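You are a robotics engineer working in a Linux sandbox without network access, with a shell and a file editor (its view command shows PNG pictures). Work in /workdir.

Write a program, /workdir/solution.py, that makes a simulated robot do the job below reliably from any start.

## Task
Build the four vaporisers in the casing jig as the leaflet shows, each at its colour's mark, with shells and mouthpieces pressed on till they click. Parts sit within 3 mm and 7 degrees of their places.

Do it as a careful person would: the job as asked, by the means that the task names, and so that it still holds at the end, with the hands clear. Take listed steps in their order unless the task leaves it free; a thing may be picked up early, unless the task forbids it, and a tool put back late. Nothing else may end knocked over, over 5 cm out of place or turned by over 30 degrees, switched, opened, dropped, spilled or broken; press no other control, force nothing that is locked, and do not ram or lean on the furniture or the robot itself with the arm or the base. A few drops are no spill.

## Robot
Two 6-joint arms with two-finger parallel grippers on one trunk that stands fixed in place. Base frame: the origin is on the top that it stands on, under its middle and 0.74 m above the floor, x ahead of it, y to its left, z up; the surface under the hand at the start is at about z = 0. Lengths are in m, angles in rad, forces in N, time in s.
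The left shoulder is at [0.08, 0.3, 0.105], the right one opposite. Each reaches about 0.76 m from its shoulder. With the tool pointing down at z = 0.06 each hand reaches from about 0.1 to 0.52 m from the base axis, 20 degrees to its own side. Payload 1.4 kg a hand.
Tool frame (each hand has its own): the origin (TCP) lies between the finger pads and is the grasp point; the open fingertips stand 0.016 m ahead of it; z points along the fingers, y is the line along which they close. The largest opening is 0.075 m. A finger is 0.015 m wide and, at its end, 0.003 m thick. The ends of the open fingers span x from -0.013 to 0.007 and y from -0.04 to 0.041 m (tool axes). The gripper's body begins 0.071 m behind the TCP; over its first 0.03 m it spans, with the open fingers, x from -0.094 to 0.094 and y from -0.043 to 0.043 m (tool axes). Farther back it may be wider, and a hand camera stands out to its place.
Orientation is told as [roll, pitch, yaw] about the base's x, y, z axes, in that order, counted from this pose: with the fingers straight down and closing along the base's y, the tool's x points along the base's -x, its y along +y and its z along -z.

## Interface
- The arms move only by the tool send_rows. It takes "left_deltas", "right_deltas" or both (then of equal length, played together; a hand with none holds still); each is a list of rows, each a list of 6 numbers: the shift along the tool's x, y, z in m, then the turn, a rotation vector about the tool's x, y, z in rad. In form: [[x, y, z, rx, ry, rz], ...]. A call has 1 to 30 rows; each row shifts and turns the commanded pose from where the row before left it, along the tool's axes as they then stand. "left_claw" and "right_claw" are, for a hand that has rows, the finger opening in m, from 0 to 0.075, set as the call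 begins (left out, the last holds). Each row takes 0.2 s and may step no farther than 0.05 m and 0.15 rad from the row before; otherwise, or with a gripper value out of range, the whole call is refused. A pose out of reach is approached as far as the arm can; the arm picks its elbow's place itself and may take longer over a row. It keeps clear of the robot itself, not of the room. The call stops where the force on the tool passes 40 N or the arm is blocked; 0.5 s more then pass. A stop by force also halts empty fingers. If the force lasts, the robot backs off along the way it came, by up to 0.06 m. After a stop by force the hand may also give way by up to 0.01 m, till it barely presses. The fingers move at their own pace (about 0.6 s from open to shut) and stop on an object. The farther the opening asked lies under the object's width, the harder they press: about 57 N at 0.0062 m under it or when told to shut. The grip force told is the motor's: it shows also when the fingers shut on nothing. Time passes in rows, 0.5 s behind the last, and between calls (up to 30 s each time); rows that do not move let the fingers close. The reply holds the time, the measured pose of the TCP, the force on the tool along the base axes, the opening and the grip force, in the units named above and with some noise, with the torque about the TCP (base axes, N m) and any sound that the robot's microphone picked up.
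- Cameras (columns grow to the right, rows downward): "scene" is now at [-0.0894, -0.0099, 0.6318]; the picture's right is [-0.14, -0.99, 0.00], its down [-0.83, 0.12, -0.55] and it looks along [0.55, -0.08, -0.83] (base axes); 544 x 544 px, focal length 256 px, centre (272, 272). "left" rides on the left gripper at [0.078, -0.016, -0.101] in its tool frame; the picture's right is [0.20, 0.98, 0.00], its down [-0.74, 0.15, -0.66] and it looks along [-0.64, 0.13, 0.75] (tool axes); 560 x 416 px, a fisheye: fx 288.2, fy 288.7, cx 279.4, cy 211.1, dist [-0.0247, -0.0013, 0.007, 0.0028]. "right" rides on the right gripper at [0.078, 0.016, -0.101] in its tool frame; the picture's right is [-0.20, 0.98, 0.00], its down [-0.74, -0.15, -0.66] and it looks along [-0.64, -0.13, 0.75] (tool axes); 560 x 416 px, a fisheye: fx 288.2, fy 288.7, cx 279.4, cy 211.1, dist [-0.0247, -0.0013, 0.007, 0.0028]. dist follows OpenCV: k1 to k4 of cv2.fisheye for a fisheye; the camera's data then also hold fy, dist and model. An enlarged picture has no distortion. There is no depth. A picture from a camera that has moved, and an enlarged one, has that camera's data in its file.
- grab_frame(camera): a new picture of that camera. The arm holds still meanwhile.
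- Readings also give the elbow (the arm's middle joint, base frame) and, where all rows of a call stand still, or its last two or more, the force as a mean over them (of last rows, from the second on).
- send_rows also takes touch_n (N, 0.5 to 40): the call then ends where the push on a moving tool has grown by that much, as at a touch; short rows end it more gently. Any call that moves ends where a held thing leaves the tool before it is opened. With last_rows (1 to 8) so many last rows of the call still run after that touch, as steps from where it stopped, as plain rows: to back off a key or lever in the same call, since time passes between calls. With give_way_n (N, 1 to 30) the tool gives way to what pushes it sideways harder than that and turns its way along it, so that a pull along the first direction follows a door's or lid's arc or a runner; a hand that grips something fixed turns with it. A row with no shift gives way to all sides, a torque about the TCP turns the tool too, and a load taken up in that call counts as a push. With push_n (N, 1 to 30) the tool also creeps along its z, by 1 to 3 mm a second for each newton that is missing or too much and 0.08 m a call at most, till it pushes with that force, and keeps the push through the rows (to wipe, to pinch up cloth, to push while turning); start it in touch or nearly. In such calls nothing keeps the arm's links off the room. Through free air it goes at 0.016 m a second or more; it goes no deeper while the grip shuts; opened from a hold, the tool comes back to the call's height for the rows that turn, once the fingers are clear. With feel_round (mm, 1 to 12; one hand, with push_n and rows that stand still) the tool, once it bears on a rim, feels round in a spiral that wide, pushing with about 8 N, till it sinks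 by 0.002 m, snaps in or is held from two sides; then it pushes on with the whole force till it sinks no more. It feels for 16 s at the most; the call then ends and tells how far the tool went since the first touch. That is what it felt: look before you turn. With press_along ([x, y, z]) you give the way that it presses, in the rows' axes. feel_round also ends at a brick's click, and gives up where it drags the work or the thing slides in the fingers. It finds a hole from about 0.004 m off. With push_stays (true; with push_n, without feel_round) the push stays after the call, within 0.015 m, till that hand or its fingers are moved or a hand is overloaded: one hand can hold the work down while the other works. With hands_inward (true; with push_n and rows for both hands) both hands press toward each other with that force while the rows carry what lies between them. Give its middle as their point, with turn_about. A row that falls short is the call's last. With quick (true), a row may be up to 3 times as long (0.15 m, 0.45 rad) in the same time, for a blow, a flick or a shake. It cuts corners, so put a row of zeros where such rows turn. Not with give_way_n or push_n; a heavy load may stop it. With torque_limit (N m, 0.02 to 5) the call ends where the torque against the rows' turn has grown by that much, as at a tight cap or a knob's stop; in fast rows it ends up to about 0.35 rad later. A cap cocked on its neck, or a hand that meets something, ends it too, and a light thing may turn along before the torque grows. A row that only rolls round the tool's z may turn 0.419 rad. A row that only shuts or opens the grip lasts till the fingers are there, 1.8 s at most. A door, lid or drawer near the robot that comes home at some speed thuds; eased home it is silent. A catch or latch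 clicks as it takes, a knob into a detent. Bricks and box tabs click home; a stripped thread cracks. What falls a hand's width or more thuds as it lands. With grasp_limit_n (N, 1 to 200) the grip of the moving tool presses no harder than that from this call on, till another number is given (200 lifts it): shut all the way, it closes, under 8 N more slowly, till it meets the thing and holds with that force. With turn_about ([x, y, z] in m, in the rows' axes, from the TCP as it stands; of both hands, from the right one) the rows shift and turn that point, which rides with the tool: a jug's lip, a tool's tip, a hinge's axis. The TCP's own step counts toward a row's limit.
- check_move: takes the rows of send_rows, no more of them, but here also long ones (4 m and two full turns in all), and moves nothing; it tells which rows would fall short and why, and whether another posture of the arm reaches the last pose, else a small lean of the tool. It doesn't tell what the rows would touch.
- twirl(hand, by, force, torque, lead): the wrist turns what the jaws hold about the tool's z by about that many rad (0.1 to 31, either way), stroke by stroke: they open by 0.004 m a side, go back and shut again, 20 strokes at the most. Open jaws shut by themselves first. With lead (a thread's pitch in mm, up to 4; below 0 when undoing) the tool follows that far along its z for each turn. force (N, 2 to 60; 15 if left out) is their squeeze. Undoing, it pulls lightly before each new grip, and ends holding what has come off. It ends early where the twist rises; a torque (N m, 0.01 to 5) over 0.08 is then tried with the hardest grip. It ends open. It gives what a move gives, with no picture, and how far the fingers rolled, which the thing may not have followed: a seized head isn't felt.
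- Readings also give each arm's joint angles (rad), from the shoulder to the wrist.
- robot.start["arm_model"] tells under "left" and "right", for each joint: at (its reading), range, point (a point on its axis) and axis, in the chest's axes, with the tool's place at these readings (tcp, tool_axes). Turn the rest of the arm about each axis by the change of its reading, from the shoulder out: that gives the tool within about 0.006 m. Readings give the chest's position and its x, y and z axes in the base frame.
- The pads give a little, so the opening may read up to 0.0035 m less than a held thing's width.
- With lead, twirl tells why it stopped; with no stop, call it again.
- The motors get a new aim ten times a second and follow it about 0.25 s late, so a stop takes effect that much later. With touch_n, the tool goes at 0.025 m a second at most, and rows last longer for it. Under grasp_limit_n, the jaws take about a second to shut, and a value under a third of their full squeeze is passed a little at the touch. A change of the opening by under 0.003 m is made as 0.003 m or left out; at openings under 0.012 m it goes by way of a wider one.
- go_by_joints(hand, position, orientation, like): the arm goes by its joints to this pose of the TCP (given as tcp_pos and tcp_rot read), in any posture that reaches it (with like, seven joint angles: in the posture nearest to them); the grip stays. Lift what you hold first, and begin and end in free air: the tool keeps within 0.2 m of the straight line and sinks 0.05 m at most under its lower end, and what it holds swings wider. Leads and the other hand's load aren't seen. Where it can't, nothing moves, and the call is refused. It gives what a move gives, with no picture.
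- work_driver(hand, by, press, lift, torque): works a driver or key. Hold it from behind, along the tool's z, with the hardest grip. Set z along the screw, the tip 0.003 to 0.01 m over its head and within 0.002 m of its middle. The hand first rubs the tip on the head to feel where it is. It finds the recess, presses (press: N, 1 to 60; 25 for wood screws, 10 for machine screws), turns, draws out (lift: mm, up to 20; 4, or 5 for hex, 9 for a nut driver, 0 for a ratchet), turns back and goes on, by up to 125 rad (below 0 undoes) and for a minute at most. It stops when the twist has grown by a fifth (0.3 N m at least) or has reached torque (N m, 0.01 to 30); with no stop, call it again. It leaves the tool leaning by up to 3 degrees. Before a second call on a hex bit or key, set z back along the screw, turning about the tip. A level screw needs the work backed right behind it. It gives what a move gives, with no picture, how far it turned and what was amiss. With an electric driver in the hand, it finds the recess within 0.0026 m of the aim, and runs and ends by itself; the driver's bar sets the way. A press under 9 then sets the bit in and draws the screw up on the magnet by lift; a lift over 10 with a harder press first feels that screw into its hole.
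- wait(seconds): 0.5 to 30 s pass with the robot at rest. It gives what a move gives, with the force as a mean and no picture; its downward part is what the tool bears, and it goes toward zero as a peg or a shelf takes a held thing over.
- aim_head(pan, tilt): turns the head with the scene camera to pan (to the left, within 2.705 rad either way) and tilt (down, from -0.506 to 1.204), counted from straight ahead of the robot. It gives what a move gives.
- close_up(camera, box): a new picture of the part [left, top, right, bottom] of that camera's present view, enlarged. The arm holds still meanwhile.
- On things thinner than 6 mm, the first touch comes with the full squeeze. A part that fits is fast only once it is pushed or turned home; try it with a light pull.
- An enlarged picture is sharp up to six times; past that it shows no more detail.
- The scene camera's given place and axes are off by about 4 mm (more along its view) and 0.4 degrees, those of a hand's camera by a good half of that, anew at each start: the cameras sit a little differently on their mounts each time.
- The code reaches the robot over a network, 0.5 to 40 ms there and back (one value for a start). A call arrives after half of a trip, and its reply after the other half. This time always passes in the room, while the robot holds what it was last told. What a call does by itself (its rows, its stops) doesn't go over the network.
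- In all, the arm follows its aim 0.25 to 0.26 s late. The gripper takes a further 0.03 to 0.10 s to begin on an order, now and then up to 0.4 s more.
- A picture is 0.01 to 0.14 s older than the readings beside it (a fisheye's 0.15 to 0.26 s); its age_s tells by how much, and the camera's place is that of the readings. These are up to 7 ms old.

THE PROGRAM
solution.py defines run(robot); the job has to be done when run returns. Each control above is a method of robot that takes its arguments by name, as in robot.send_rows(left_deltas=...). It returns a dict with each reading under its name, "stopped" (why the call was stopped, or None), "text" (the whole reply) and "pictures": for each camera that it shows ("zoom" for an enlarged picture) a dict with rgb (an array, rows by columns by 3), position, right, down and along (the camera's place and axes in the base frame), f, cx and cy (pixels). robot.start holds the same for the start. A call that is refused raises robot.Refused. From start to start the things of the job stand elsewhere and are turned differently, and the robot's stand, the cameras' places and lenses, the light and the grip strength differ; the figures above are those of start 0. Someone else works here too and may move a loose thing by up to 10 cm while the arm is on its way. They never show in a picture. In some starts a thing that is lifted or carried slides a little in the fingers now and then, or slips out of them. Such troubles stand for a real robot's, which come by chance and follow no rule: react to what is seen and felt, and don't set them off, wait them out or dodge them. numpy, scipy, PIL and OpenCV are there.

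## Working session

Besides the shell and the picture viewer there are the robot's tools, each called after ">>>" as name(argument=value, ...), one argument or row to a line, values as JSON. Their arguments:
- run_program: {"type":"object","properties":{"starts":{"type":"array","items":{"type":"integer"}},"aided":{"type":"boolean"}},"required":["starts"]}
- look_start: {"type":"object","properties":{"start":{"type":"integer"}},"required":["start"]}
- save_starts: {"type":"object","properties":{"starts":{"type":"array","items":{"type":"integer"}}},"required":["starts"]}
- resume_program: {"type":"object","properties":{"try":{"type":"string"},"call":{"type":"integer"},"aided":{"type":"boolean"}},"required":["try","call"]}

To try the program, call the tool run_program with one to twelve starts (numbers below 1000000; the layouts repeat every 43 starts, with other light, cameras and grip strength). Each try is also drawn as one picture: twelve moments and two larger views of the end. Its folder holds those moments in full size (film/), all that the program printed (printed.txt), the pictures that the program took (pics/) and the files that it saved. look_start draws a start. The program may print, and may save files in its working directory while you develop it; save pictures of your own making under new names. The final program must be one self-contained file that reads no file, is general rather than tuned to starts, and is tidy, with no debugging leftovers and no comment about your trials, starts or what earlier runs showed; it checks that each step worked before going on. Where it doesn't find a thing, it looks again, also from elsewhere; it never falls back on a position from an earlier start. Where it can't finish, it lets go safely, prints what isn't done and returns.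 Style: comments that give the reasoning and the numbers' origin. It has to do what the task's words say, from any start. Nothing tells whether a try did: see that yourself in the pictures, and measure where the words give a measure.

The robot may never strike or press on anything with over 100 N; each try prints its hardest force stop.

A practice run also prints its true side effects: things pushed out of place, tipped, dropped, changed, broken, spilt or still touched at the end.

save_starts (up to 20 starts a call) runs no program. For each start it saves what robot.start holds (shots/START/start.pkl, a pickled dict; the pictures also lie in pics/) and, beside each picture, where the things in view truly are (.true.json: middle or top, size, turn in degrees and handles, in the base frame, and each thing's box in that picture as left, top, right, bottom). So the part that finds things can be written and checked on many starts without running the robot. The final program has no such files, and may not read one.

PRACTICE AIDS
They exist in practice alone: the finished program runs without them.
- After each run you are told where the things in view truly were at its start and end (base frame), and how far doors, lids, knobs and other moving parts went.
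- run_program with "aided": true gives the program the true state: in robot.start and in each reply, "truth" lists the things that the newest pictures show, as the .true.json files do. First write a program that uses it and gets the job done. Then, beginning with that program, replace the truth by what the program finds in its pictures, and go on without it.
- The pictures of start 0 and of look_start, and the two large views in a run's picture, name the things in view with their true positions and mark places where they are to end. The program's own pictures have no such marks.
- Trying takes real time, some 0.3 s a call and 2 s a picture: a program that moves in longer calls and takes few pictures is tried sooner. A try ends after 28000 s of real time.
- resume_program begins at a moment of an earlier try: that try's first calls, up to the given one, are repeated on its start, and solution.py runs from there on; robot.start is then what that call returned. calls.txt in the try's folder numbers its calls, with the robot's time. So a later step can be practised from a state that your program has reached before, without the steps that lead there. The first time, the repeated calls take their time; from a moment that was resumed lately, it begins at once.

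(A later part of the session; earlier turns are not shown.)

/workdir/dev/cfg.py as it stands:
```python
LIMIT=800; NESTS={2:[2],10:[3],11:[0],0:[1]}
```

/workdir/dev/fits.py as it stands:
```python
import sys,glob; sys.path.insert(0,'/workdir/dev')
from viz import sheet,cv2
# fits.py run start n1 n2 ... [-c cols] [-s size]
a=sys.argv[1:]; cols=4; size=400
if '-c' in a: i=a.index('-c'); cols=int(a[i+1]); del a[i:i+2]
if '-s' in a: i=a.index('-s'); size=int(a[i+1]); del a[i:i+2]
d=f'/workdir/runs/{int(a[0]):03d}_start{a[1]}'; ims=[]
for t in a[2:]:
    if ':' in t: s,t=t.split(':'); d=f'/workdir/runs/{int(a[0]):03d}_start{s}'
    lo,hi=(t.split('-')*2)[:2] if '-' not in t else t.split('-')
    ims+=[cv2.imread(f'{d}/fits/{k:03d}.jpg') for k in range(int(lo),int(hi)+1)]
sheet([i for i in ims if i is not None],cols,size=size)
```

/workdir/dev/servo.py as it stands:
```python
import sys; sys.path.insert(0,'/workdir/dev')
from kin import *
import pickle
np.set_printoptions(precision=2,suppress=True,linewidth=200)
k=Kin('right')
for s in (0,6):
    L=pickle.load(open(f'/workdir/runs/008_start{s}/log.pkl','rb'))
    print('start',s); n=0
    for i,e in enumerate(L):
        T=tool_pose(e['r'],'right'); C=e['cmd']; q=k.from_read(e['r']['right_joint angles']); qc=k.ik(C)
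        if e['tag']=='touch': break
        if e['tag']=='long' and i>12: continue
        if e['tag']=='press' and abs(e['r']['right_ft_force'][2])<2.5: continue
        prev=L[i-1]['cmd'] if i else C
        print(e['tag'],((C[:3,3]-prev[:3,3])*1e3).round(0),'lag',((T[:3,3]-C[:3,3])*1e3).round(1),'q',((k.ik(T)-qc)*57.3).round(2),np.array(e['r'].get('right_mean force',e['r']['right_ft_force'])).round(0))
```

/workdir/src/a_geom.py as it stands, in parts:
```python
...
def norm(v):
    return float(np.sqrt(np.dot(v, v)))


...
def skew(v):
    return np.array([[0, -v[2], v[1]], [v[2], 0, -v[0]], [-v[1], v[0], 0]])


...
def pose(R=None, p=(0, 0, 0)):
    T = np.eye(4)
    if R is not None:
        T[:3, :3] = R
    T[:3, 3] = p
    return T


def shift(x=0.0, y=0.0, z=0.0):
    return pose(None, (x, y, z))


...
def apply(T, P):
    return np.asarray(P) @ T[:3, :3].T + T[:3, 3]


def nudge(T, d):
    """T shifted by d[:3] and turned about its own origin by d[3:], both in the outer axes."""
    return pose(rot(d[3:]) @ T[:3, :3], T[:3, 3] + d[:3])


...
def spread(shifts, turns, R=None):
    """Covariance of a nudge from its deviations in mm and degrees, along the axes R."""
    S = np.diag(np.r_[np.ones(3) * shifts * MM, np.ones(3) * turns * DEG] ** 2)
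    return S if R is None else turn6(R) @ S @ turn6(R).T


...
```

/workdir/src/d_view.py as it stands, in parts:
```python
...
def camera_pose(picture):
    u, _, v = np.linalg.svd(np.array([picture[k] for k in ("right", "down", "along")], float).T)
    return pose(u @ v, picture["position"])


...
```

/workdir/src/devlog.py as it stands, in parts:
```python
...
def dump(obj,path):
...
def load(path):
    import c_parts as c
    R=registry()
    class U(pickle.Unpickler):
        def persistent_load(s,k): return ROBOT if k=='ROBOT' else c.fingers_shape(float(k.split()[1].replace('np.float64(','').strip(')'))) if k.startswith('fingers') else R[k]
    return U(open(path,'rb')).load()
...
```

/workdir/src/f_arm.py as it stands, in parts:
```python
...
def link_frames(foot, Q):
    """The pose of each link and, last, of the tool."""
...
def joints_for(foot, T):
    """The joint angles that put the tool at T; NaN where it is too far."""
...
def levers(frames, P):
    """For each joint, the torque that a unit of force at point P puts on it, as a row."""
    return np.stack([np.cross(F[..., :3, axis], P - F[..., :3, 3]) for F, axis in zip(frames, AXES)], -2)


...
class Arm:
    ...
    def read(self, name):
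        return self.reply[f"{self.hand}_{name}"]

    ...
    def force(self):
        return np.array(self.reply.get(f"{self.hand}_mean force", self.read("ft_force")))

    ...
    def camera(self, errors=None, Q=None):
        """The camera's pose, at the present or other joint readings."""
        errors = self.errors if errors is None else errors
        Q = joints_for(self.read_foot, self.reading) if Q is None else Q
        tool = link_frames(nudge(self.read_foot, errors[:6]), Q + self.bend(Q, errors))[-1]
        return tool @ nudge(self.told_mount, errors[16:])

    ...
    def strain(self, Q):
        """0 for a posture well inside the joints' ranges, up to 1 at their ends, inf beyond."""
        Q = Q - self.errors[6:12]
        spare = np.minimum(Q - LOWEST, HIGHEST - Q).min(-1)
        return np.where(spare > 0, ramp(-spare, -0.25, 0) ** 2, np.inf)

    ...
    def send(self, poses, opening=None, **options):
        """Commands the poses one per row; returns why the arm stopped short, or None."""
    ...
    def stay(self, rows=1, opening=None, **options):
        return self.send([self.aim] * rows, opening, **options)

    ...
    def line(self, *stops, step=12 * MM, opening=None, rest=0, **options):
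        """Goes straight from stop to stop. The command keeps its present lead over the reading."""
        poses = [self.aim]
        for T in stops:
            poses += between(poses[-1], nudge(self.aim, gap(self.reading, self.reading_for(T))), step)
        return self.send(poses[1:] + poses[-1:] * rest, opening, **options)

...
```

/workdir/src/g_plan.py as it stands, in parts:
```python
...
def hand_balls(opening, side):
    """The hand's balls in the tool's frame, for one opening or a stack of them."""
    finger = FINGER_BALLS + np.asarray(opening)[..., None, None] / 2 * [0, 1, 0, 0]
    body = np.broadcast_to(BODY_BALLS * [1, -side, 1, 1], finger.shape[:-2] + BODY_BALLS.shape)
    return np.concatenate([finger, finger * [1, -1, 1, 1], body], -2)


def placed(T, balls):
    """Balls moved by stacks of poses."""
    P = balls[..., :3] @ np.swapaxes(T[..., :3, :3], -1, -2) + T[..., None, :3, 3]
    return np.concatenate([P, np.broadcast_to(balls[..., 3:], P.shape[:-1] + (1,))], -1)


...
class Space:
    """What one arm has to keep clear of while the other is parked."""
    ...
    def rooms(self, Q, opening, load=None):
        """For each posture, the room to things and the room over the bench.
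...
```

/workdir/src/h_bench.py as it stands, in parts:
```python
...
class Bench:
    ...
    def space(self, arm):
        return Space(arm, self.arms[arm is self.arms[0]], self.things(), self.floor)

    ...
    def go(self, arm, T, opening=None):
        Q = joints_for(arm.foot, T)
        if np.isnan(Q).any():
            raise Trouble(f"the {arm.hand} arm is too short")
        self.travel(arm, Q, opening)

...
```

```bash
cd /workdir && python3 dev/servo.py | head -42 | cut -c1-130; python3 - <<'E'
import pickle
F=open('/workdir/runs/011_start10/replies.pkl','rb')
while True:
    n,h,aim,r=pickle.load(F)
    if n==62: print(r['text']); break
E
```

```text
start 0
still [0. 0. 0.] lag [0.  0.1 0. ] q [-0.03 -0.    0.   -0.   -0.11 -0.03] [-0.  0. -0.]
up [ 0.  0. 20.] lag [-0.7  0.3  1.4] q [-0.   -0.17 -0.08  0.2  -0.11 -0.  ] [-2. -0. -1.]
long [-60.  -2. 313.] lag [-1.1 -2.2  4.3] q [-0.73  1.02 -2.38  1.63 -0.44  0.03] [-1.  1. -1.]
long [  8. 405.  85.] lag [-0.1 -3.4 -0.2] q [-0.28 -0.75  0.99 -0.14 -0.3   0.23] [1. 1. 1.]
long [  50. -179. -251.] lag [ 1.5 -0.1  0.3] q [-0.29  0.17 -0.1  -0.27 -0.38 -0.45] [1. 1. 1.]
long [   1.  106. -117.] lag [0.1 0.1 2.6] q [ 0.04 -0.1  -0.47  0.54  0.11  0.15] [-1. -1.  1.]
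long [-157.  119.  379.] lag [-1.5 -0.   1.7] q [ 0.15 -0.36 -0.13  0.76 -0.03 -0.37] [ 0.  1. -1.]
still [0. 0. 0.] lag [-1.5  0.2  1.6] q [ 0.16 -0.32 -0.16  0.75 -0.02 -0.38] [-0. -0. -0.]
long [ -4. -62. -53.] lag [1.  0.6 0.8] q [-0.01  0.35 -0.19 -0.49  0.24  0.25] [-0.  2. -0.]
long [ -71. -163.  241.] lag [0.3 0.3 0.5] q [ 0.18 -0.03 -0.07  0.38  0.18 -0.56] [-1. -0. -1.]
long [ 185.   32. -116.] lag [1.5 0.8 0.1] q [-0.26  0.22  0.02 -0.38 -0.43 -0.15] [0. 1. 2.]
long [  71. -227.   72.] lag [-0.8 -1.2 -1.5] q [-0.12 -0.53  0.62  0.35  0.19 -0.14] [-1.  1. -1.]
still [0. 0. 0.] lag [-1.1 -1.7 -0.8] q [-0.23 -0.45  0.51  0.17  0.17 -0.01] [0. 0. 1.]
still [0. 0. 0.] lag [-1.  -1.1 -1.2] q [-0.18 -0.78  1.56 -0.91 -0.03  0.29] [-1. -0. -2.]
still [0. 0. 0.] lag [1.  0.5 0.8] q [-0.14  0.23 -0.37  0.17 -0.17 -0.38] [-0. -0. -0.]
fine [  0.   0. -20.] lag [-1.8  0.2 -3.5] q [-0.22 -0.28  1.14 -0.77 -0.24  0.1 ] [2. 1. 1.]
fine [ 0.  0. -5.] lag [-1.  -0.4 -1.6] q [-0.21 -0.25  0.66 -0.53 -0.12  0.11] [0. 0. 1.]
fine [ 1.  0. -5.] lag [-1.  -0.  -2.2] q [-0.18 -0.2   0.73 -0.57 -0.2   0.08] [-0. -0.  0.]
fine [-1.  0. -5.] lag [-0.8  0.1 -1.7] q [-0.12 -0.08  0.49 -0.36 -0.12  0.15] [ 0. -2.  0.]
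fine [ 0.  1. -5.] lag [-1.  -0.  -1.7] q [-0.14 -0.03  0.43 -0.27 -0.12  0.12] [ 0. -1.  1.]
fine [ 0. -1. -5.] lag [-0.8  0.5 -0.6] q [-0.05 -0.28  0.47 -0.31 -0.12  0.15] [ 2. -1.  0.]
fine [ 0.  0. -5.] lag [-1.1  0.4 -0.2] q [-0.12 -0.26  0.36 -0.13 -0.2   0.08] [-0.  1.  0.]
fine [1. 0. 0.] lag [-2.1  0.7 -0.8] q [-0.12 -0.44  0.74 -0.3  -0.16  0.09] [-0.  0. -0.]
fine [1. 0. 0.] lag [-1.1 -0.  -0.6] q [-0.14 -0.31  0.51 -0.32 -0.12  0.01] [-2.  0. -1.]
fine [-1.  0.  0.] lag [-1.  -0.  -0.8] q [-0.16 -0.16  0.37 -0.21 -0.16  0.05] [ 2. -0. -1.]
fine [-1.  0.  0.] lag [-1.1  1.1 -1.2] q [ 0.   -0.26  0.59 -0.33 -0.16  0.21] [ 0.  0. -0.]
fine [0. 1. 0.] lag [-0.9  0.8 -1.4] q [-0.06 -0.12  0.46 -0.25 -0.24  0.09] [-1. -0. -1.]
fine [0. 1. 0.] lag [-0.4  0.8 -1.2] q [-0.02 -0.03  0.3  -0.18 -0.24  0.01] [ 0. -0.  0.]
fine [ 0. -1.  0.] lag [-0.9  0.9 -1.1] q [-0.02 -0.18  0.47 -0.24 -0.2   0.07] [-0.  1. -1.]
fine [ 0. -1.  0.] lag [-0.5  1.  -2. ] q [ 0.04  0.01  0.45 -0.33 -0.12  0.25] [-1.  0. -1.]
fine [0. 0. 2.] lag [-1.   0.1 -2.7] q [-0.16 -0.09  0.71 -0.58 -0.2   0.04] [-0.  1. -1.]
fine [0. 0. 2.] lag [-0.9  0.6 -3.1] q [-0.04 -0.03  0.74 -0.59 -0.12  0.17] [-1.  1. -1.]
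fine [ 0.  0. -2.] lag [-0.9  0.8 -2.3] q [-0.01 -0.06  0.6  -0.42 -0.12  0.2 ] [0. 0. 1.]
fine [ 0.  0. -2.] lag [-1.6  1.1 -1.5] q [-0.04 -0.16  0.56 -0.19 -0.2   0.16] [ 2. -0.  0.]
fine [  0.   0. -30.] lag [-0.7 -0.2 -0.2] q [-0.17 -0.09  0.15 -0.05 -0.16  0.03] [ 0. -0.  1.]
fine [  0.   0. -10.] lag [-0.8 -0.1  0.6] q [-0.16 -0.16  0.06  0.11 -0.16  0.04] [0. 0. 0.]
fine [  0.   0. -12.] lag [-1.5  1.1  0.4] q [-0.01 -0.39  0.42 -0.02 -0.16  0.08] [ 0. -0.  0.]
press [ 0.  0. -3.] lag [-1.6  0.9 -0.1] q [-0.05 -0.35  0.5  -0.14 -0.16  0.05] [ 0. -0.  3.]
press [ 0.  0. -3.] lag [-1.8  0.8  2. ] q [-0.03 -0.48  0.19  0.38 -0.08  0.06] [ 2. -0. 12.]
press [ 0.  0. -3.] lag [-2.1  0.5  4.6] q [-0.03 -0.87  0.09  0.69  0.08  0.12] [ 3.  1. 18.]
press [ 0.  0. -3.] lag [-2.2  0.4  7.3] q [-0.09 -1.04 -0.33  1.37 -0.    0.11] [ 2.  2. 20.]
clock: 116.6
left_tcp_pos: [0.3046, -0.0665, 0.0443]
left_tcp_rot: [0.049, -0.224, -1.646]
left_ft_force: [-0.1, -1.2, 1.1]
left_ft_torque: [0.03, -0.02, 0.01]
left_gripper_width: 0.0224
left_grasp_force: 52.0
left_joint angles: [1.005, 0.625, 0.0, 1.307, 0.998, 1.478, -0.627]
left_elbow: [0.154, 0.153, 0.3189]
right_tcp_pos: [0.3433, -0.3002, 0.4789]
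right_tcp_rot: [0.098, -1.444, -0.084]
right_ft_force: [0.5, 0.8, 0.5]
right_ft_torque: [-0.04, -0.01, 0.01]
right_gripper_width: 0.0141
right_grasp_force: 0.1
right_joint angles: [-0.024, -0.435, 0.0, 1.272, 0.86, 1.532, 0.007]
right_elbow: [-0.031, -0.2981, 0.3438]
left joints allow a turn about the tool's z of: [1.396, -2.793]
chest position: [-0.0, 0.0, 0.1048]
chest axes: [[1.0, 0.0, 0.0], [0.0, 1.0, 0.0], [0.0, 0.0, 1.0]]
head pan, tilt: [0.002, 1.051]Exception ignored on flushing sys.stdout:
BrokenPipeError: [Errno 32] Broken pipe
```

```bash
cd /workdir && cat > dev/exp_servo.py <<'E'
from i_job import *
def run(job,*_):
    arm=job.arms[0]; nest=job.nests[1]
    best=None
    for yaw in (90,-90):
        T=pose(rz(yaw*DEG)@DOWN@ry(-12*DEG),nest.T[:3,3]+[0,0,.115]); Q=joints_for(arm.foot,T)
        if np.isfinite(arm.strain(Q)): best=T
    job.go(arm,best,0.03); arm.stay(3)
    A=arm.aim; rng=np.random.default_rng(1); log=[]
    def do(tag,offs,**k):
        arm.send([shift(*(np.array(o)*MM))@A for o in offs],**k)
        lag=gap(arm.aim,arm.reading); log.append((tag,offs[-1],lag,np.array(arm.read('joint angles')),arm.aim))
        dev.say(tag,np.round(offs[-1],1),dev.six(lag))
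    for i in range(4): do('zero',[(0,0,0)])
    for i in range(2): do('zero5',[(0,0,0)]*5)
    for i in range(1,9): do('x',[(0.3*i,0,0)])
    for i in range(1,9): do('y',[(2.4,0.3*i,0)])
    for i in range(6): do('updown',[(0,0,4),(0,0,2),(0,0,0)])
    for i in range(6): do('updown+rest',[(0,0,4),(0,0,2),(0,0,0),(0,0,0),(0,0,0),(0,0,0)])
    for i in range(6):
        t=np.r_[rng.uniform(-1,1,2),0]; do('updown r',[t+(0,0,4),t+(0,0,2),t])
    for i in range(8):
        t=np.r_[rng.uniform(-1,1,2),0]
        do('dither',[t+a*np.array([np.cos(k*2.1),np.sin(k*2.1),np.sin(k*1.3)]) for k,a in enumerate((2.5,2.2,1.9,1.6,1.3,1,0.7,0.4,0.2,0))])
    for i in range(6):
        t=np.r_[rng.uniform(-1,1,2),0]; do('slow',[t+(0,0,z) for z in (4,3,2,1.5,1,0.5,0)])
    for i in range(6):
        t=np.r_[rng.uniform(-1,1,2),0]; do('direct',[t])
    dev.dump(log,'servo.pkl')
E
echo "LIMIT=400; EXPERIMENT='exp_servo'; RESUME='010_start2/ck0040.pkl'" > dev/cfg.py
```

```text
(no output)
```

>>> resume_program(
  try="010_start2",
  call=40,
)

```text
start 2: the program ran to its end; ended at 170 s after 63 calls; force stops 0; side effects: none; picture: runs/012_start2/film.png
truly, at the start (base frame, m): red end cap middle [0.435, 0.343, 0.009], turned -72.0 degrees; padded core middle [0.222, 0.175, 0.04], turned -59.0 degrees; top seal middle [0.357, 0.058, 0.007], turned 40.0 degrees; yellow end cap middle [0.174, 0.008, 0.009], turned -172.0 degrees; padded core middle [0.368, -0.003, 0.04], turned -170.0 degrees; top seal middle [0.401, -0.339, 0.007], turned 2.0 degrees; blue end cap middle [0.354, 0.126, 0.009], turned 145.0 degrees; padded core middle [0.435, 0.224, 0.04], turned -36.0 degrees; top seal middle [0.112, -0.008, 0.007], turned -121.0 degrees; purple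 end cap middle [0.206, 0.089, 0.009], turned 119.0 degrees; padded core middle [0.263, 0.085, 0.046], turned 105.0 degrees; top seal middle [0.15, -0.272, 0.007], turned -105.0 degrees; red shell middle [0.476, 0.147, 0.037], turned -116.0 degrees; red mouthpiece middle [0.413, -0.15, 0.01], turned 117.0 degrees; yellow shell middle [0.185, 0.252, 0.012], turned -143.0 degrees; yellow mouthpiece middle [0.322, -0.195, 0.01], turned -74.0 degrees
truly, at the end (base frame, m): red end cap middle [0.435, 0.343, 0.009], turned -72.0 degrees; padded core middle [0.222, 0.175, 0.04], turned -59.0 degrees; top seal middle [0.357, 0.058, 0.007], turned 40.0 degrees; yellow end cap middle [0.174, 0.008, 0.009], turned -172.0 degrees; padded core middle [0.368, -0.003, 0.04], turned -170.0 degrees; top seal middle [0.401, -0.339, 0.007], turned 2.0 degrees; blue end cap middle [0.354, 0.126, 0.009], turned 145.0 degrees; padded core middle [0.435, 0.224, 0.04], turned -36.0 degrees; top seal middle [0.112, -0.008, 0.007], turned -121.0 degrees; purple end cap middle [0.206, 0.089, 0.009], turned 119.0 degrees; padded core middle [0.263, 0.085, 0.046], turned 105.0 degrees; top seal middle [0.15, -0.272, 0.007], turned -105.0 degrees; red shell middle [0.476, 0.147, 0.037], turned -116.0 degrees; red mouthpiece middle [0.413, -0.15, 0.01], turned 117.0 degrees; yellow shell middle [0.185, 0.252, 0.012], turned -143.0 degrees; yellow mouthpiece middle [0.322, -0.195, 0.01], turned -74.0 degrees
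```

```bash
cd /workdir && cut -c6-80 runs/012_start2/dev.txt | sed 's/mm (.*//' | paste - - | column -t -s$'\t'
```

```text
bash: column: command not found
```

```bash
cd /workdir && cut -c11-80 runs/012_start2/dev.txt | sed 's/mm (.*//' | paste - - 
```

```text
zero [0 0 0] (1.5 -0.2 2.4)	zero [0 0 0] (1.5 -0.2 2.4)
zero [0 0 0] (1.5 -0.2 2.4)	zero [0 0 0] (1.5 -0.2 2.4)
zero5 [0 0 0] (1.5 -0.2 2.4)	zero5 [0 0 0] (1.5 -0.2 2.3)
x [0.3 0.  0. ] (1.3 -0.1 2.0)	x [0.6 0.  0. ] (1.0 -0.1 2.0)
x [0.9 0.  0. ] (0.5 -0.5 1.1)	x [1.2 0.  0. ] (0.1 -0.5 1.1)
x [1.5 0.  0. ] (-0.1 -0.2 0.3)	x [1.8 0.  0. ] (0.3 0.2 0.4)
x [2.1 0.  0. ] (0.0 0.2 0.4)	x [2.4 0.  0. ] (-0.3 0.2 0.4)
y [2.4 0.3 0. ] (-0.3 -0.1 0.5)	y [2.4 0.6 0. ] (-0.3 -0.3 0.5)
y [2.4 0.9 0. ] (0.2 0.4 0.6)	y [2.4 1.2 0. ] (0.2 0.2 0.6)
y [2.4 1.5 0. ] (0.2 -0.0 0.5)	y [2.4 1.8 0. ] (0.1 -0.3 0.5)
y [2.4 2.1 0. ] (0.1 -0.5 0.5)	y [2.4 2.4 0. ] (0.1 -0.8 0.5)
updown [0 0 0] (1.2 0.4 1.5)	updown [0 0 0] (0.9 0.8 1.5)
updown [0 0 0] (0.8 1.1 1.3)	updown [0 0 0] (0.5 0.1 1.3)
updown [0 0 0] (0.2 -0.1 1.0)	updown [0 0 0] (-0.3 0.9 1.1)
updown+rest [0 0 0] (-0.3 0.7 1.2)	updown+rest [0 0 0] (0.1 1.9 1.0)
updown+rest [0 0 0] (-0.5 1.8 1.2)	updown+rest [0 0 0] (-0.6 1.8 1.7)
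updown+rest [0 0 0] (-0.5 2.2 1.0)	updown+rest [0 0 0] (-0.3 1.8 1.9)
updown r [0.  0.9 0. ] (-0.3 1.8 1.4)	updown r [-0.7  0.9  0. ] (-1.1 1.8 1.3)
updown r [-0.4 -0.2  0. ] (-1.0 1.7 2.6)	updown r [ 0.7 -0.2  0. ] (-0.6 2.7 2.4)
updown r [ 0.1 -0.9  0. ] (-0.5 1.6 2.3)	updown r [0.5 0.1 0. ] (-1.3 2.2 1.9)
dither [-0.3  0.6  0. ] (-0.3 2.0 1.9)	dither [-0.4 -0.1  0. ] (-0.8 2.4 2.1)
dither [-0.7 -0.2  0. ] (-0.9 2.2 2.4)	dither [-0.6 -0.5  0. ] (-2.0 2.5 1.4)
dither [ 0.5 -0.4  0. ] (-1.2 2.2 1.9)	dither [-0.  1.  0.] (-1.3 2.3 2.1)
dither [0.9 0.4 0. ] (-2.2 2.4 1.3)	dither [ 0.1 -0.4  0. ] (-2.1 2.8 1.6)
slow [-0.7  0.9  0. ] (-2.1 1.8 2.2)	slow [ 0.  -0.8  0. ] (-2.1 1.9 2.5)
slow [0.2 0.6 0. ] (-2.7 1.7 1.3)	slow [0.2 0.8 0. ] (-2.6 2.9 2.0)
slow [-0.9  0.1  0. ] (-2.0 2.0 2.9)	slow [-0.1 -0.9  0. ] (-2.6 2.3 2.8)
direct [0.3 0.7 0. ] (-3.1 2.7 1.0)	direct [ 0.2 -0.5  0. ] (-3.2 2.3 1.0)
direct [0.7 0.  0. ] (-3.0 1.9 1.1)	direct [0.  0.5 0. ] (-2.2 1.7 1.2)
direct [-0.7  0.6  0. ] (-2.7 1.9 0.9)	direct [0.4 0.6 0. ] (-3.7 2.0 0.8)
```

```bash
cd /workdir
cat > dev/lashfit.py <<'E'
import sys,glob,pickle; sys.path.insert(0,'/workdir/src')
from i_job import *
from scipy.optimize import least_squares
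np.set_printoptions(precision=2,suppress=True,linewidth=200)
def collect(runs):
    sets=[]
    for d in sorted(sum((glob.glob('/workdir/runs/%s_*'%r) for r in runs),[])):
        cks=sorted(glob.glob(d+'/ck*.pkl'))
        if not cks: continue
        job=dev.load(cks[0])[0]; obs={'left':[],'right':[]}
        for f in sorted(glob.glob(d+'/fits/*.pkl')):
            tag,view,fits,*_=dev.load(f)
            if tag=='scene': continue
            for fit in fits:
                if fit.args[1] is JIG and fit.support>0.85 and fit.count>250:
                    Cr=camera_pose(view.made_of[0])
                    best=min(job.arms,key=lambda a:norm(gap(view.C,a.camera(None,joints_for(a.read_foot,Cr@inv(a.told_mount))))[:3]) if np.isfinite(joints_for(a.read_foot,Cr@inv(a.told_mount))).all() else 9)
                    Q=joints_for(best.read_foot,Cr@inv(best.told_mount))
                    obs[best.hand].append((Q,fit.T,fit.info,tag))
        for a in job.arms:
            if len(obs[a.hand])>=6: sets.append((d[-11:],a.hand,a.read_foot,a.told_mount,a.errors,job.jig.T,obs[a.hand]))
    return sets
if __name__=='__main__':
    sets=collect(sys.argv[1:]); pickle.dump(sets,open('/tmp/sets.pkl','wb')); print([(s[0],s[1],len(s[-1])) for s in sets])
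E
cat > dev/lashfit2.py <<'E'
import sys,pickle; sys.path.insert(0,'/workdir/src')
from i_job import *
from scipy.optimize import least_squares
np.set_printoptions(precision=2,suppress=True,linewidth=200)
sets=pickle.load(open('/tmp/sets.pkl','rb'))
def torques(Q,com):
    fr=link_frames(np.eye(4),Q); t=np.zeros(Q.shape)
    W=[(1,(0,0,.13),1.2),(2,(0,0,.13),1.0),(3,(0,0,.05),.45),(4,(0,0,0),.4),(5,(com[0],com[1],.07),.7)]
    for link,at,m in W:
        P=fr[link][...,:3,3]+fr[link][...,:3,:3]@np.array(at)
        t[...,:link+1]+=-9.81*m*levers(fr,P)[...,:link+1,2]
    return t
def solve(lash,t0=0.05,show=False):
    def res(x,detail=False):
        g=x[:5]; l=x[5:10]*lash; com=x[10:12]*0.01*lash; out=[]; det=[]
        for k,(name,hand,foot,mount,e0,J,obs) in enumerate(sets):
            e=x[12+12*k:24+12*k]; Q=np.array([o[0] for o in obs]); off=e[6:12]*DEG
            b=np.zeros(Q.shape)+off; t=torques(Q+off,com*[1,1 if hand=='left' else -1]); b[:,1:]+=(g*t[:,1:]+l*np.tanh(t[:,1:]/t0))*DEG
            C=link_frames(nudge(foot,np.r_[e[:3]*MM,e[3:6]*DEG]),Q+b)[-1]@nudge(mount,e0[16:])
            for c,o,tt in zip(C,obs,t):
                d=gap(inv(c)@J,o[1]); lever=o[1][:3,3]-np.array([0,0,.15]); A=np.eye(6); A[:3,3:]=-skew(lever)
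                S=np.linalg.inv(o[2]+np.eye(6))+A@spread(0.4,0.12)@A.T
                out.append(np.linalg.solve(np.linalg.cholesky(S),d)); det.append((name,hand,o[3],np.linalg.solve(A,d),tt))
            out.append(np.r_[e[:3]/10,e[3:6]/.4,e[6:]/3])
        out.append(x[5:12]/3)
        return det if detail else np.concatenate(out)
    x0=np.zeros(12+12*len(sets)); x0[:4]=[.05,.05,.35,.9]
    for k,s in enumerate(sets): x0[12+12*k:24+12*k]=np.r_[s[4][:3]/MM,s[4][3:12]/DEG]
    r=least_squares(res,x0,loss='soft_l1',f_scale=2,max_nfev=12)
    det=res(r.x,True); D=np.array([d[3] for d in det])
    print('lash',lash,t0,'cost %.0f'%r.cost,'give',r.x[:5],'lash',r.x[5:10],'com',r.x[10:12],'rms mm',D[:,:3].std(0)/MM,'deg',D[:,3:].std(0)/DEG,flush=True)
    if show:
        for d in det: print(d[0],d[1],d[2],dev.six(d[3]),d[4])
solve(0); solve(1,0.05); solve(1,0.015)
E
export OMP_NUM_THREADS=1 OPENBLAS_NUM_THREADS=1; python3 dev/lashfit.py 011 && time python3 dev/lashfit2.py
```

```text
[('/011_start0', 'left', 8), ('/011_start0', 'right', 6), ('011_start10', 'left', 6), ('011_start10', 'right', 8), ('011_start11', 'left', 8), ('011_start11', 'right', 7), ('/011_start2', 'left', 7), ('/011_start2', 'right', 6)]
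lash 0 0.05 cost 152 give [ 0.09  0.13  0.29  0.9  65.04] lash [ 0. -0. -0.  0.  0.] com [0. 0.] rms mm [0.55 0.62 0.63] deg [0.17 0.19 0.14]
lash 1 0.05 cost 117 give [ 0.06  0.03  0.36  0.56 56.44] lash [ 0.34  0.45  0.11  0.08 -3.22] com [-0.25  0.88] rms mm [0.53 0.57 0.51] deg [0.18 0.17 0.12]
lash 1 0.015 cost 118 give [ 0.05  0.04  0.37  0.61 12.39] lash [ 0.34  0.71  0.1   0.05 -0.36] com [-0.35  0.78] rms mm [0.53 0.57 0.52] deg [0.17 0.16 0.12]
real	1m8.269s
user	1m8.034s
sys	0m0.092s
```

```bash
cd /workdir && sed -n '/MOVE core/,/built (/p' runs/011_start10/dev.txt | grep -E "#|off|base|stopped" | cut -c10-120 | sed 's/(left hand.*//' | tail -24; sed -n '/MOVE blue shell right/,/press 4/p' runs/011_start2/dev.txt | grep -E "#|off|stopped" | cut -c10-100| sed 's/(right hand.*//' | tail -16
```

```text
    off (-0.4 1.4 4.1)mm (-0.0 -0.1 -0.7)deg
    #32 aim sup 0.84 n 228 sup 0.50 n 169
    base (-0.5 -0.0 -0.1)mm (-0.7 -0.8 -3.5)deg from nominal (-0.6 -0.3 -0.2)mm (-0.5 -0.5 -3.0)deg
    off (1.1 -0.7 3.9)mm (0.3 0.7 3.1)deg
    ! stopped in row 6 
    #33 aim sup 0.84 n 228 sup 0.49 n 168
    base (-0.6 1.6 -0.5)mm (-1.2 -0.3 -3.8)deg from nominal (-1.2 1.3 -0.7)mm (-1.7 -0.8 -6.7)deg
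    off (-0.1 -0.1 -1.2)mm (-0.1 -0.1 -0.3)deg
    ! stopped in row 5 
    #34 aim sup 0.83 n 228 sup 0.46 n 165
    base (-0.6 0.9 -0.2)mm (0.2 -1.3 0.7)deg from nominal (-1.3 0.6 -0.4)mm (-0.2 -1.8 -2.3)deg
    off (-0.1 -0.2 -1.4)mm (-0.1 0.1 0.0)deg
    ! stopped in row 4 
    #35 aim sup 0.84 n 228 sup 0.50 n 166
    base (-0.1 1.1 -0.2)mm (-0.8 -0.7 -1.1)deg from nominal (-0.7 0.9 -0.4)mm (-1.3 -1.2 -4.1)deg
    off (0.2 0.3 -1.3)mm (0.1 -0.2 -0.1)deg
    ! stopped in row 7 
    #36 aim sup 0.83 n 228 sup 0.45 n 164
    base (-0.8 1.5 -0.5)mm (-1.6 -0.2 1.2)deg from nominal (-1.5 1.2 -0.7)mm (-2.0 -0.7 -1.8)deg
    off (-0.0 -0.1 -1.0)mm (-0.1 -0.1 -0.0)deg
    #37 aim sup 0.81 n 228 sup 0.46 n 164
    base (-0.9 1.5 -0.5)mm (-1.5 -0.1 1.3)deg from nominal (-1.5 1.2 -0.7)mm (-2.0 -0.6 -1.6)deg
    off (0.0 -0.1 -1.0)mm (-0.1 -0.1 -0.0)deg
    #38 built sup 0.82 n 223
    #44 aim sup 0.85 n 259 sup 0.66 n 116
    off (1.3 -0.5 4.3)mm (0.2 -0.1 0.1)deg
    ! stopped in row 4 
    #45 aim sup 0.81 n 278 sup 0.75 n 107
    off (1.4 -1.2 -1.4)mm (-0.3 -0.1 -0.6)deg
    ! stopped in row 9 
    #46 aim sup 0.83 n 258 sup 0.69 n 99
    off (-1.2 -0.7 -7.9)mm (-0.0 0.0 0.2)deg
    ! stopped in row 14 
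    #47 aim sup 0.83 n 257 sup 0.69 n 95
    off (-0.8 -1.1 -11.2)mm (-0.3 0.0 0.3)deg
    ! stopped in row 5 
    #48 aim sup 0.83 n 255 sup 0.73 n 112
    off (-1.5 -0.4 -0.9)mm (-0.3 0.2 0.1)deg
    #49 aim sup 0.84 n 255 sup 0.66 n 109
    off (-1.6 -1.6 -0.7)mm (-0.3 0.2 0.2)deg
```

```bash
cd /workdir && python3 dev/fits.py 011 10 32 33 36 38 -c 4 -s 420 && cp /tmp/m.png /tmp/m1.png && python3 dev/fits.py 011 2 44 45 47 48 -c 4 -s 420 && python3 -c "
import cv2,numpy as np
cv2.imwrite('/tmp/m.png',np.vstack([cv2.imread('/tmp/m1.png'),cv2.imread('/tmp/m.png')]))"
```

```text
(no output)
```

View /tmp/m.png

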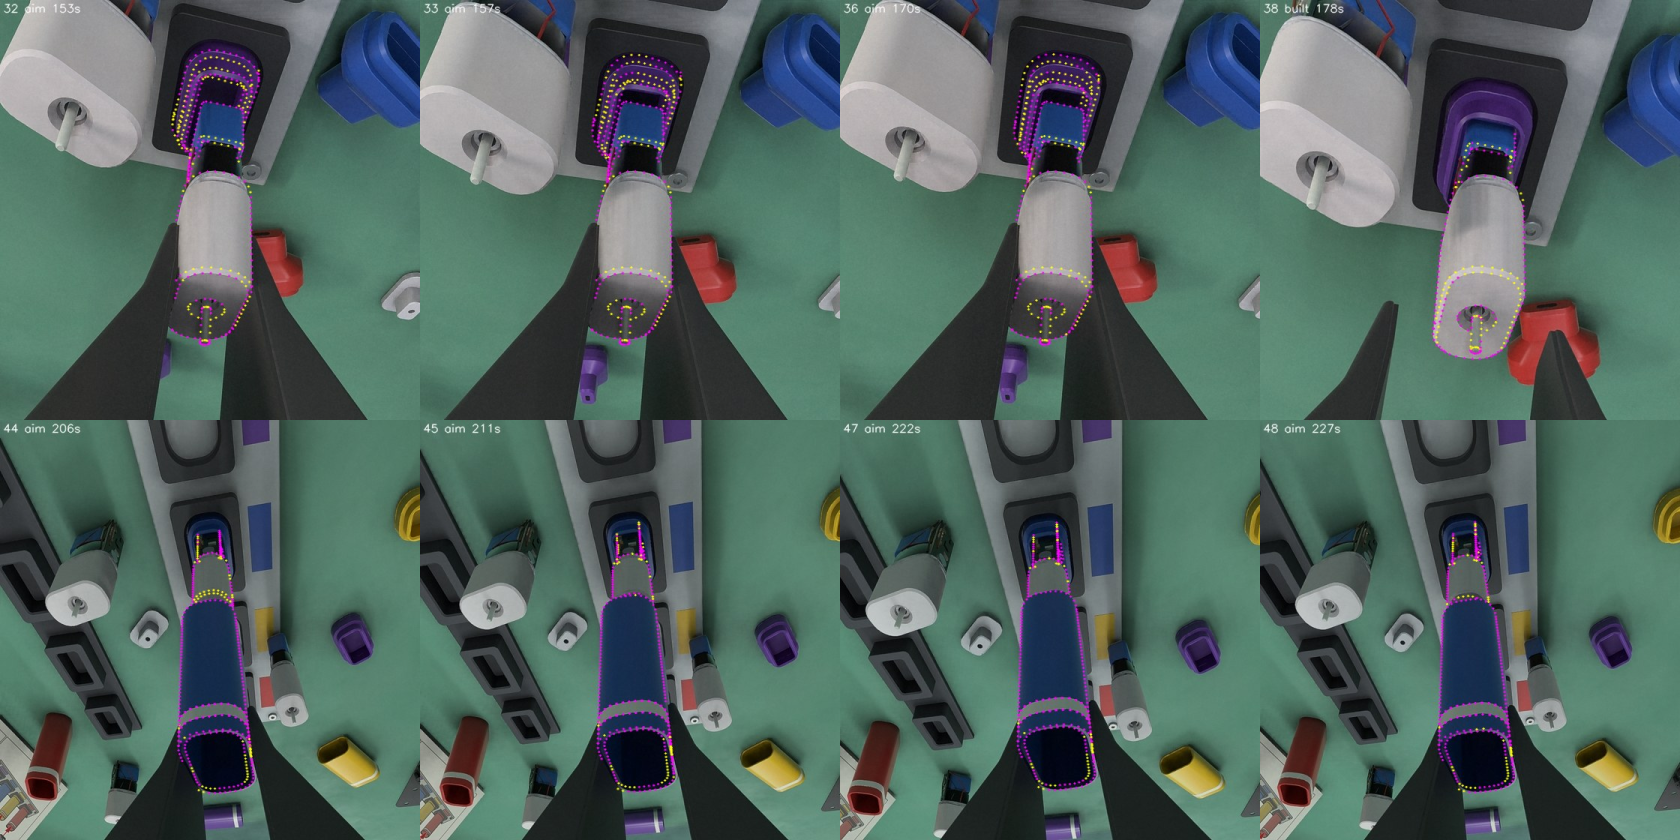

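```bash
cd /workdir && sed -n '/MOVE yellow mouthpiece right cost 4.7/,$p' runs/011_start0/dev.txt | grep -v CK | cut -c10-170 | sed 's/the force on the tool changed.*//'; python3 dev/fits.py 011 0 $(sed -n '/MOVE yellow mouthpiece right cost 4.7/,$p' runs/011_start0/dev.txt | grep -oE "#[0-9]+" | tr -d '#') -c 5 -s 330
```

```text
 MOVE yellow mouthpiece right cost 4.7 width 23 height 24 lean 75 via
    #56 yellow mouthpiece sup 0.95 n 284
    sharp [0.83] surprise 1.5 (-0.4 0.7 -1.1)mm (-0.2 -0.0 0.1)deg
    closing (-1.4 0.4 0.7)mm (-0.1 -0.5 -0.1)deg [5.8 5.6 9. ]
    width 21.1 23.0 56.5 [2.99 2.54 5.65]
    in hand (3.9 -0.2 1.2)mm (0.2 2.4 0.0)deg sd (0.3 0.1 0.6)mm (1.1 0.5 0.5)deg
    #57 held sup 0.24 n 275
    in hand (0.0 -0.3 2.2)mm (0.1 -4.2 0.1)deg sd (0.3 0.1 0.6)mm (0.8 0.3 0.4)deg
    #58 held sup 0.50 n 270
    ! stopped in row 5 (right hand): 
    down stopped in row 5 (right hand): 
    #59 rests sup 0.25 n 254
    rests (-1.7 -1.0 -2.0)mm (0.6 0.7 1.8)deg [('red mouthpiece', [0.375, -0.23, 0.01], 111, 26.0), ('yellow mouthpiece', [0.115, -0.504, 0.01], 111, 62.0)]
 MOVE yellow mouthpiece right cost 0.4 width 10 height 26 lean 15 final
    #60 yellow mouthpiece sup 0.13 n 214
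    sharp [0.1] surprise 3.0 (7.4 -3.8 0.6)mm (-0.1 -0.7 -3.4)deg
 TROUBLE the yellow mouthpiece is not where it was
```

View /tmp/m.png

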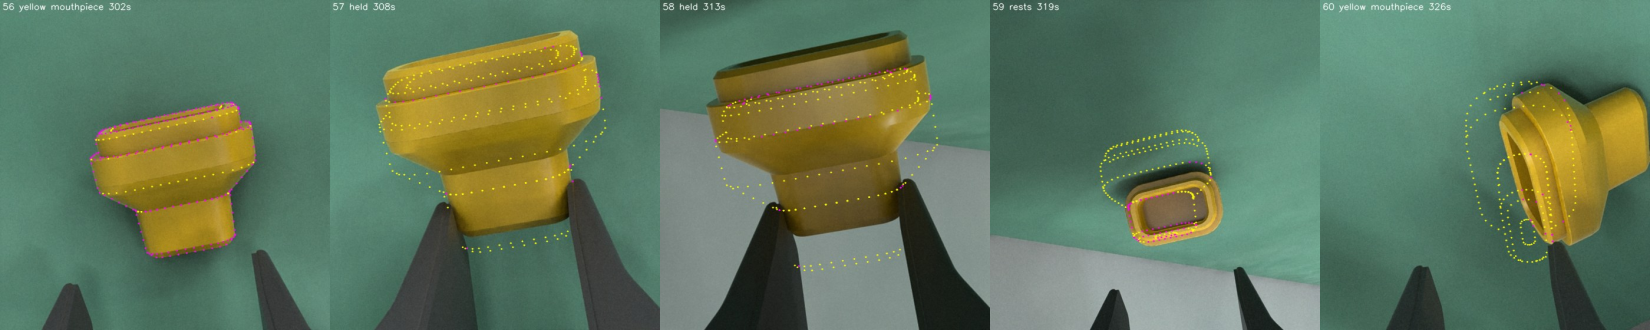

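```bash
cd /workdir && cat > dev/exp_lean.py <<'E'
from i_job import *
def run(job,*_):
    arm=job.arms[1]; space=job.space(arm)
    for lean in (0,30,36,42,50,-42,-48,-54,-60):
        best=None
        for x,y,yaw in itertools.product(np.arange(.15,.45,.03),np.arange(-.5,-.25,.03),np.arange(0,360,20)*DEG):
            R=rz(yaw)@DOWN@ry(lean*DEG); T=pose(R,(x,y,0)); b=placed(T,hand_balls(.03,arm.side)); low=(b[:,2]-b[:,3]).min()
            T=shift(z=-low)@T; Q=joints_for(arm.foot,np.array([T,shift(z=.03)@T])); s=arm.strain(Q).max()
            if s<0.2:
                c=s+norm((Q[0]-arm.posture)*Space.REACH)
                if (best is None or c<best[0]) and space.rooms(Q,.03)[0].min()>.02: best=(c,T,b[np.argmin(b[:,2]-b[:,3])])
        T=best[1]; job.go(arm,shift(z=.025)@T,0.03); out=[]
        arm.line(shift(z=.012)@T)
        for h in np.arange(10,-16,-2):
            arm.line(shift(z=h*MM)@T,rest=1); out.append((gap(T,arm.tool)[2]/MM,arm.force[2]))
            if arm.force[2]>7: break
        dev.say('lean',lean,'tip z %.1f'%(apply(T,[0,0,TIP])[2]/MM),'lowest ball',apply(inv(best[1]),best[2][:3]+[0,0,best[1][2,3]])/MM,' '.join('%.1f:%.0f'%o for o in out[-5:]),'torque',arm.read('ft_torque'),arm.force)
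        arm.line(shift(z=.025)@T)
E
echo "LIMIT=400; EXPERIMENT='exp_lean'; RESUME='010_start2/ck0040.pkl'" > dev/cfg.py
```

```text
(no output)
```

>>> resume_program(
  try="010_start2",
  call=40,
)

```text
start 2: the program ran to its end; ended at 190 s after 98 calls; force stops 0; side effects: none; picture: runs/013_start2/film.png
truly, at the start (base frame, m): red end cap middle [0.435, 0.343, 0.009], turned -72.0 degrees; padded core middle [0.222, 0.175, 0.04], turned -59.0 degrees; top seal middle [0.357, 0.058, 0.007], turned 40.0 degrees; yellow end cap middle [0.174, 0.008, 0.009], turned -172.0 degrees; padded core middle [0.368, -0.003, 0.04], turned -170.0 degrees; top seal middle [0.401, -0.339, 0.007], turned 2.0 degrees; blue end cap middle [0.354, 0.126, 0.009], turned 145.0 degrees; padded core middle [0.435, 0.224, 0.04], turned -36.0 degrees; top seal middle [0.112, -0.008, 0.007], turned -121.0 degrees; purple end cap middle [0.206, 0.089, 0.009], turned 119.0 degrees; padded core middle [0.263, 0.085, 0.046], turned 105.0 degrees; top seal middle [0.15, -0.272, 0.007], turned -105.0 degrees; red shell middle [0.476, 0.147, 0.037], turned -116.0 degrees; red mouthpiece middle [0.413, -0.15, 0.01], turned 117.0 degrees; yellow shell middle [0.185, 0.252, 0.012], turned -143.0 degrees; yellow mouthpiece middle [0.322, -0.195, 0.01], turned -74.0 degrees
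truly, at the end (base frame, m): red end cap middle [0.435, 0.343, 0.009], turned -72.0 degrees; padded core middle [0.222, 0.175, 0.04], turned -59.0 degrees; top seal middle [0.357, 0.058, 0.007], turned 40.0 degrees; yellow end cap middle [0.174, 0.008, 0.009], turned -172.0 degrees; padded core middle [0.368, -0.003, 0.04], turned -170.0 degrees; top seal middle [0.401, -0.339, 0.007], turned 2.0 degrees; blue end cap middle [0.354, 0.126, 0.009], turned 145.0 degrees; padded core middle [0.435, 0.224, 0.04], turned -36.0 degrees; top seal middle [0.112, -0.008, 0.007], turned -121.0 degrees; purple end cap middle [0.206, 0.089, 0.009], turned 119.0 degrees; padded core middle [0.263, 0.085, 0.046], turned 105.0 degrees; top seal middle [0.15, -0.272, 0.007], turned -105.0 degrees; red shell middle [0.476, 0.147, 0.037], turned -116.0 degrees; red mouthpiece middle [0.413, -0.15, 0.01], turned 117.0 degrees; yellow shell middle [0.185, 0.252, 0.012], turned -143.0 degrees; yellow mouthpiece middle [0.322, -0.195, 0.01], turned -74.0 degrees
```

```bash
cd /workdir && cut -c6-200 runs/013_start2/dev.txt
```

```text
  12 lean 0 tip z 0.1 lowest ball [-6.95 16.52 14.5 ] 5.5:-1 3.9:0 1.6:0 0.3:-0 -0.2:8 torque [0.06, 0.26, -0.06] [1.6 2.1 8.4]
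  24 lean 30 tip z 3.7 lowest ball [-6.95 16.52 14.5 ] 3.5:-0 2.8:-0 0.8:3 0.2:7 -0.4:12 torque [0.19, 0.25, -0.15] [ 1.6  7.7 12.3]
  34 lean 36 tip z 4.4 lowest ball [-6.95 16.52 14.5 ] 6.5:0 3.1:0 2.1:-0 1.1:3 0.5:8 torque [0.16, 0.1, -0.14] [1.2 4.3 8.3]
  42 lean 42 tip z 11.6 lowest ball [-82.75  29.75 -58.  ] 8.0:-0 6.3:0 3.6:1 2.0:-0 1.5:7 torque [0.77, -0.18, -0.27] [3.  1.6 7.1]
  51 lean 50 tip z 27.1 lowest ball [-82.75  29.75 -58.  ] 8.4:0 5.6:1 4.2:0 2.9:0 2.2:9 torque [1.18, -0.32, -0.51] [4.5 1.7 9.4]
  62 lean -42 tip z 3.1 lowest ball [ 3.92 16.52 14.5 ] 6.4:0 4.1:0 1.4:3 1.1:5 0.7:11 torque [0.06, -0.11, 0.05] [-5.   3.7 11.3]
  71 lean -48 tip z 3.8 lowest ball [  84.   16. -106.] 5.3:1 3.9:0 2.7:-0 1.1:7 0.5:11 torque [0.0, 0.22, -0.08] [-1.9  6.  11. ]
  83 lean -54 tip z 19.2 lowest ball [  84.   16. -106.] -3.4:0 -6.4:0 -8.2:0 -8.9:2 -10.2:13 torque [1.93, 0.24, 0.25] [-1.  -0.3 12.6]
  95 lean -60 tip z 34.7 lowest ball [  84.   16. -106.] -2.4:-1 -2.8:0 -6.5:1 -7.9:0 -8.5:8 torque [1.24, 0.21, 0.18] [-0.3 -0.2  7.9]
```

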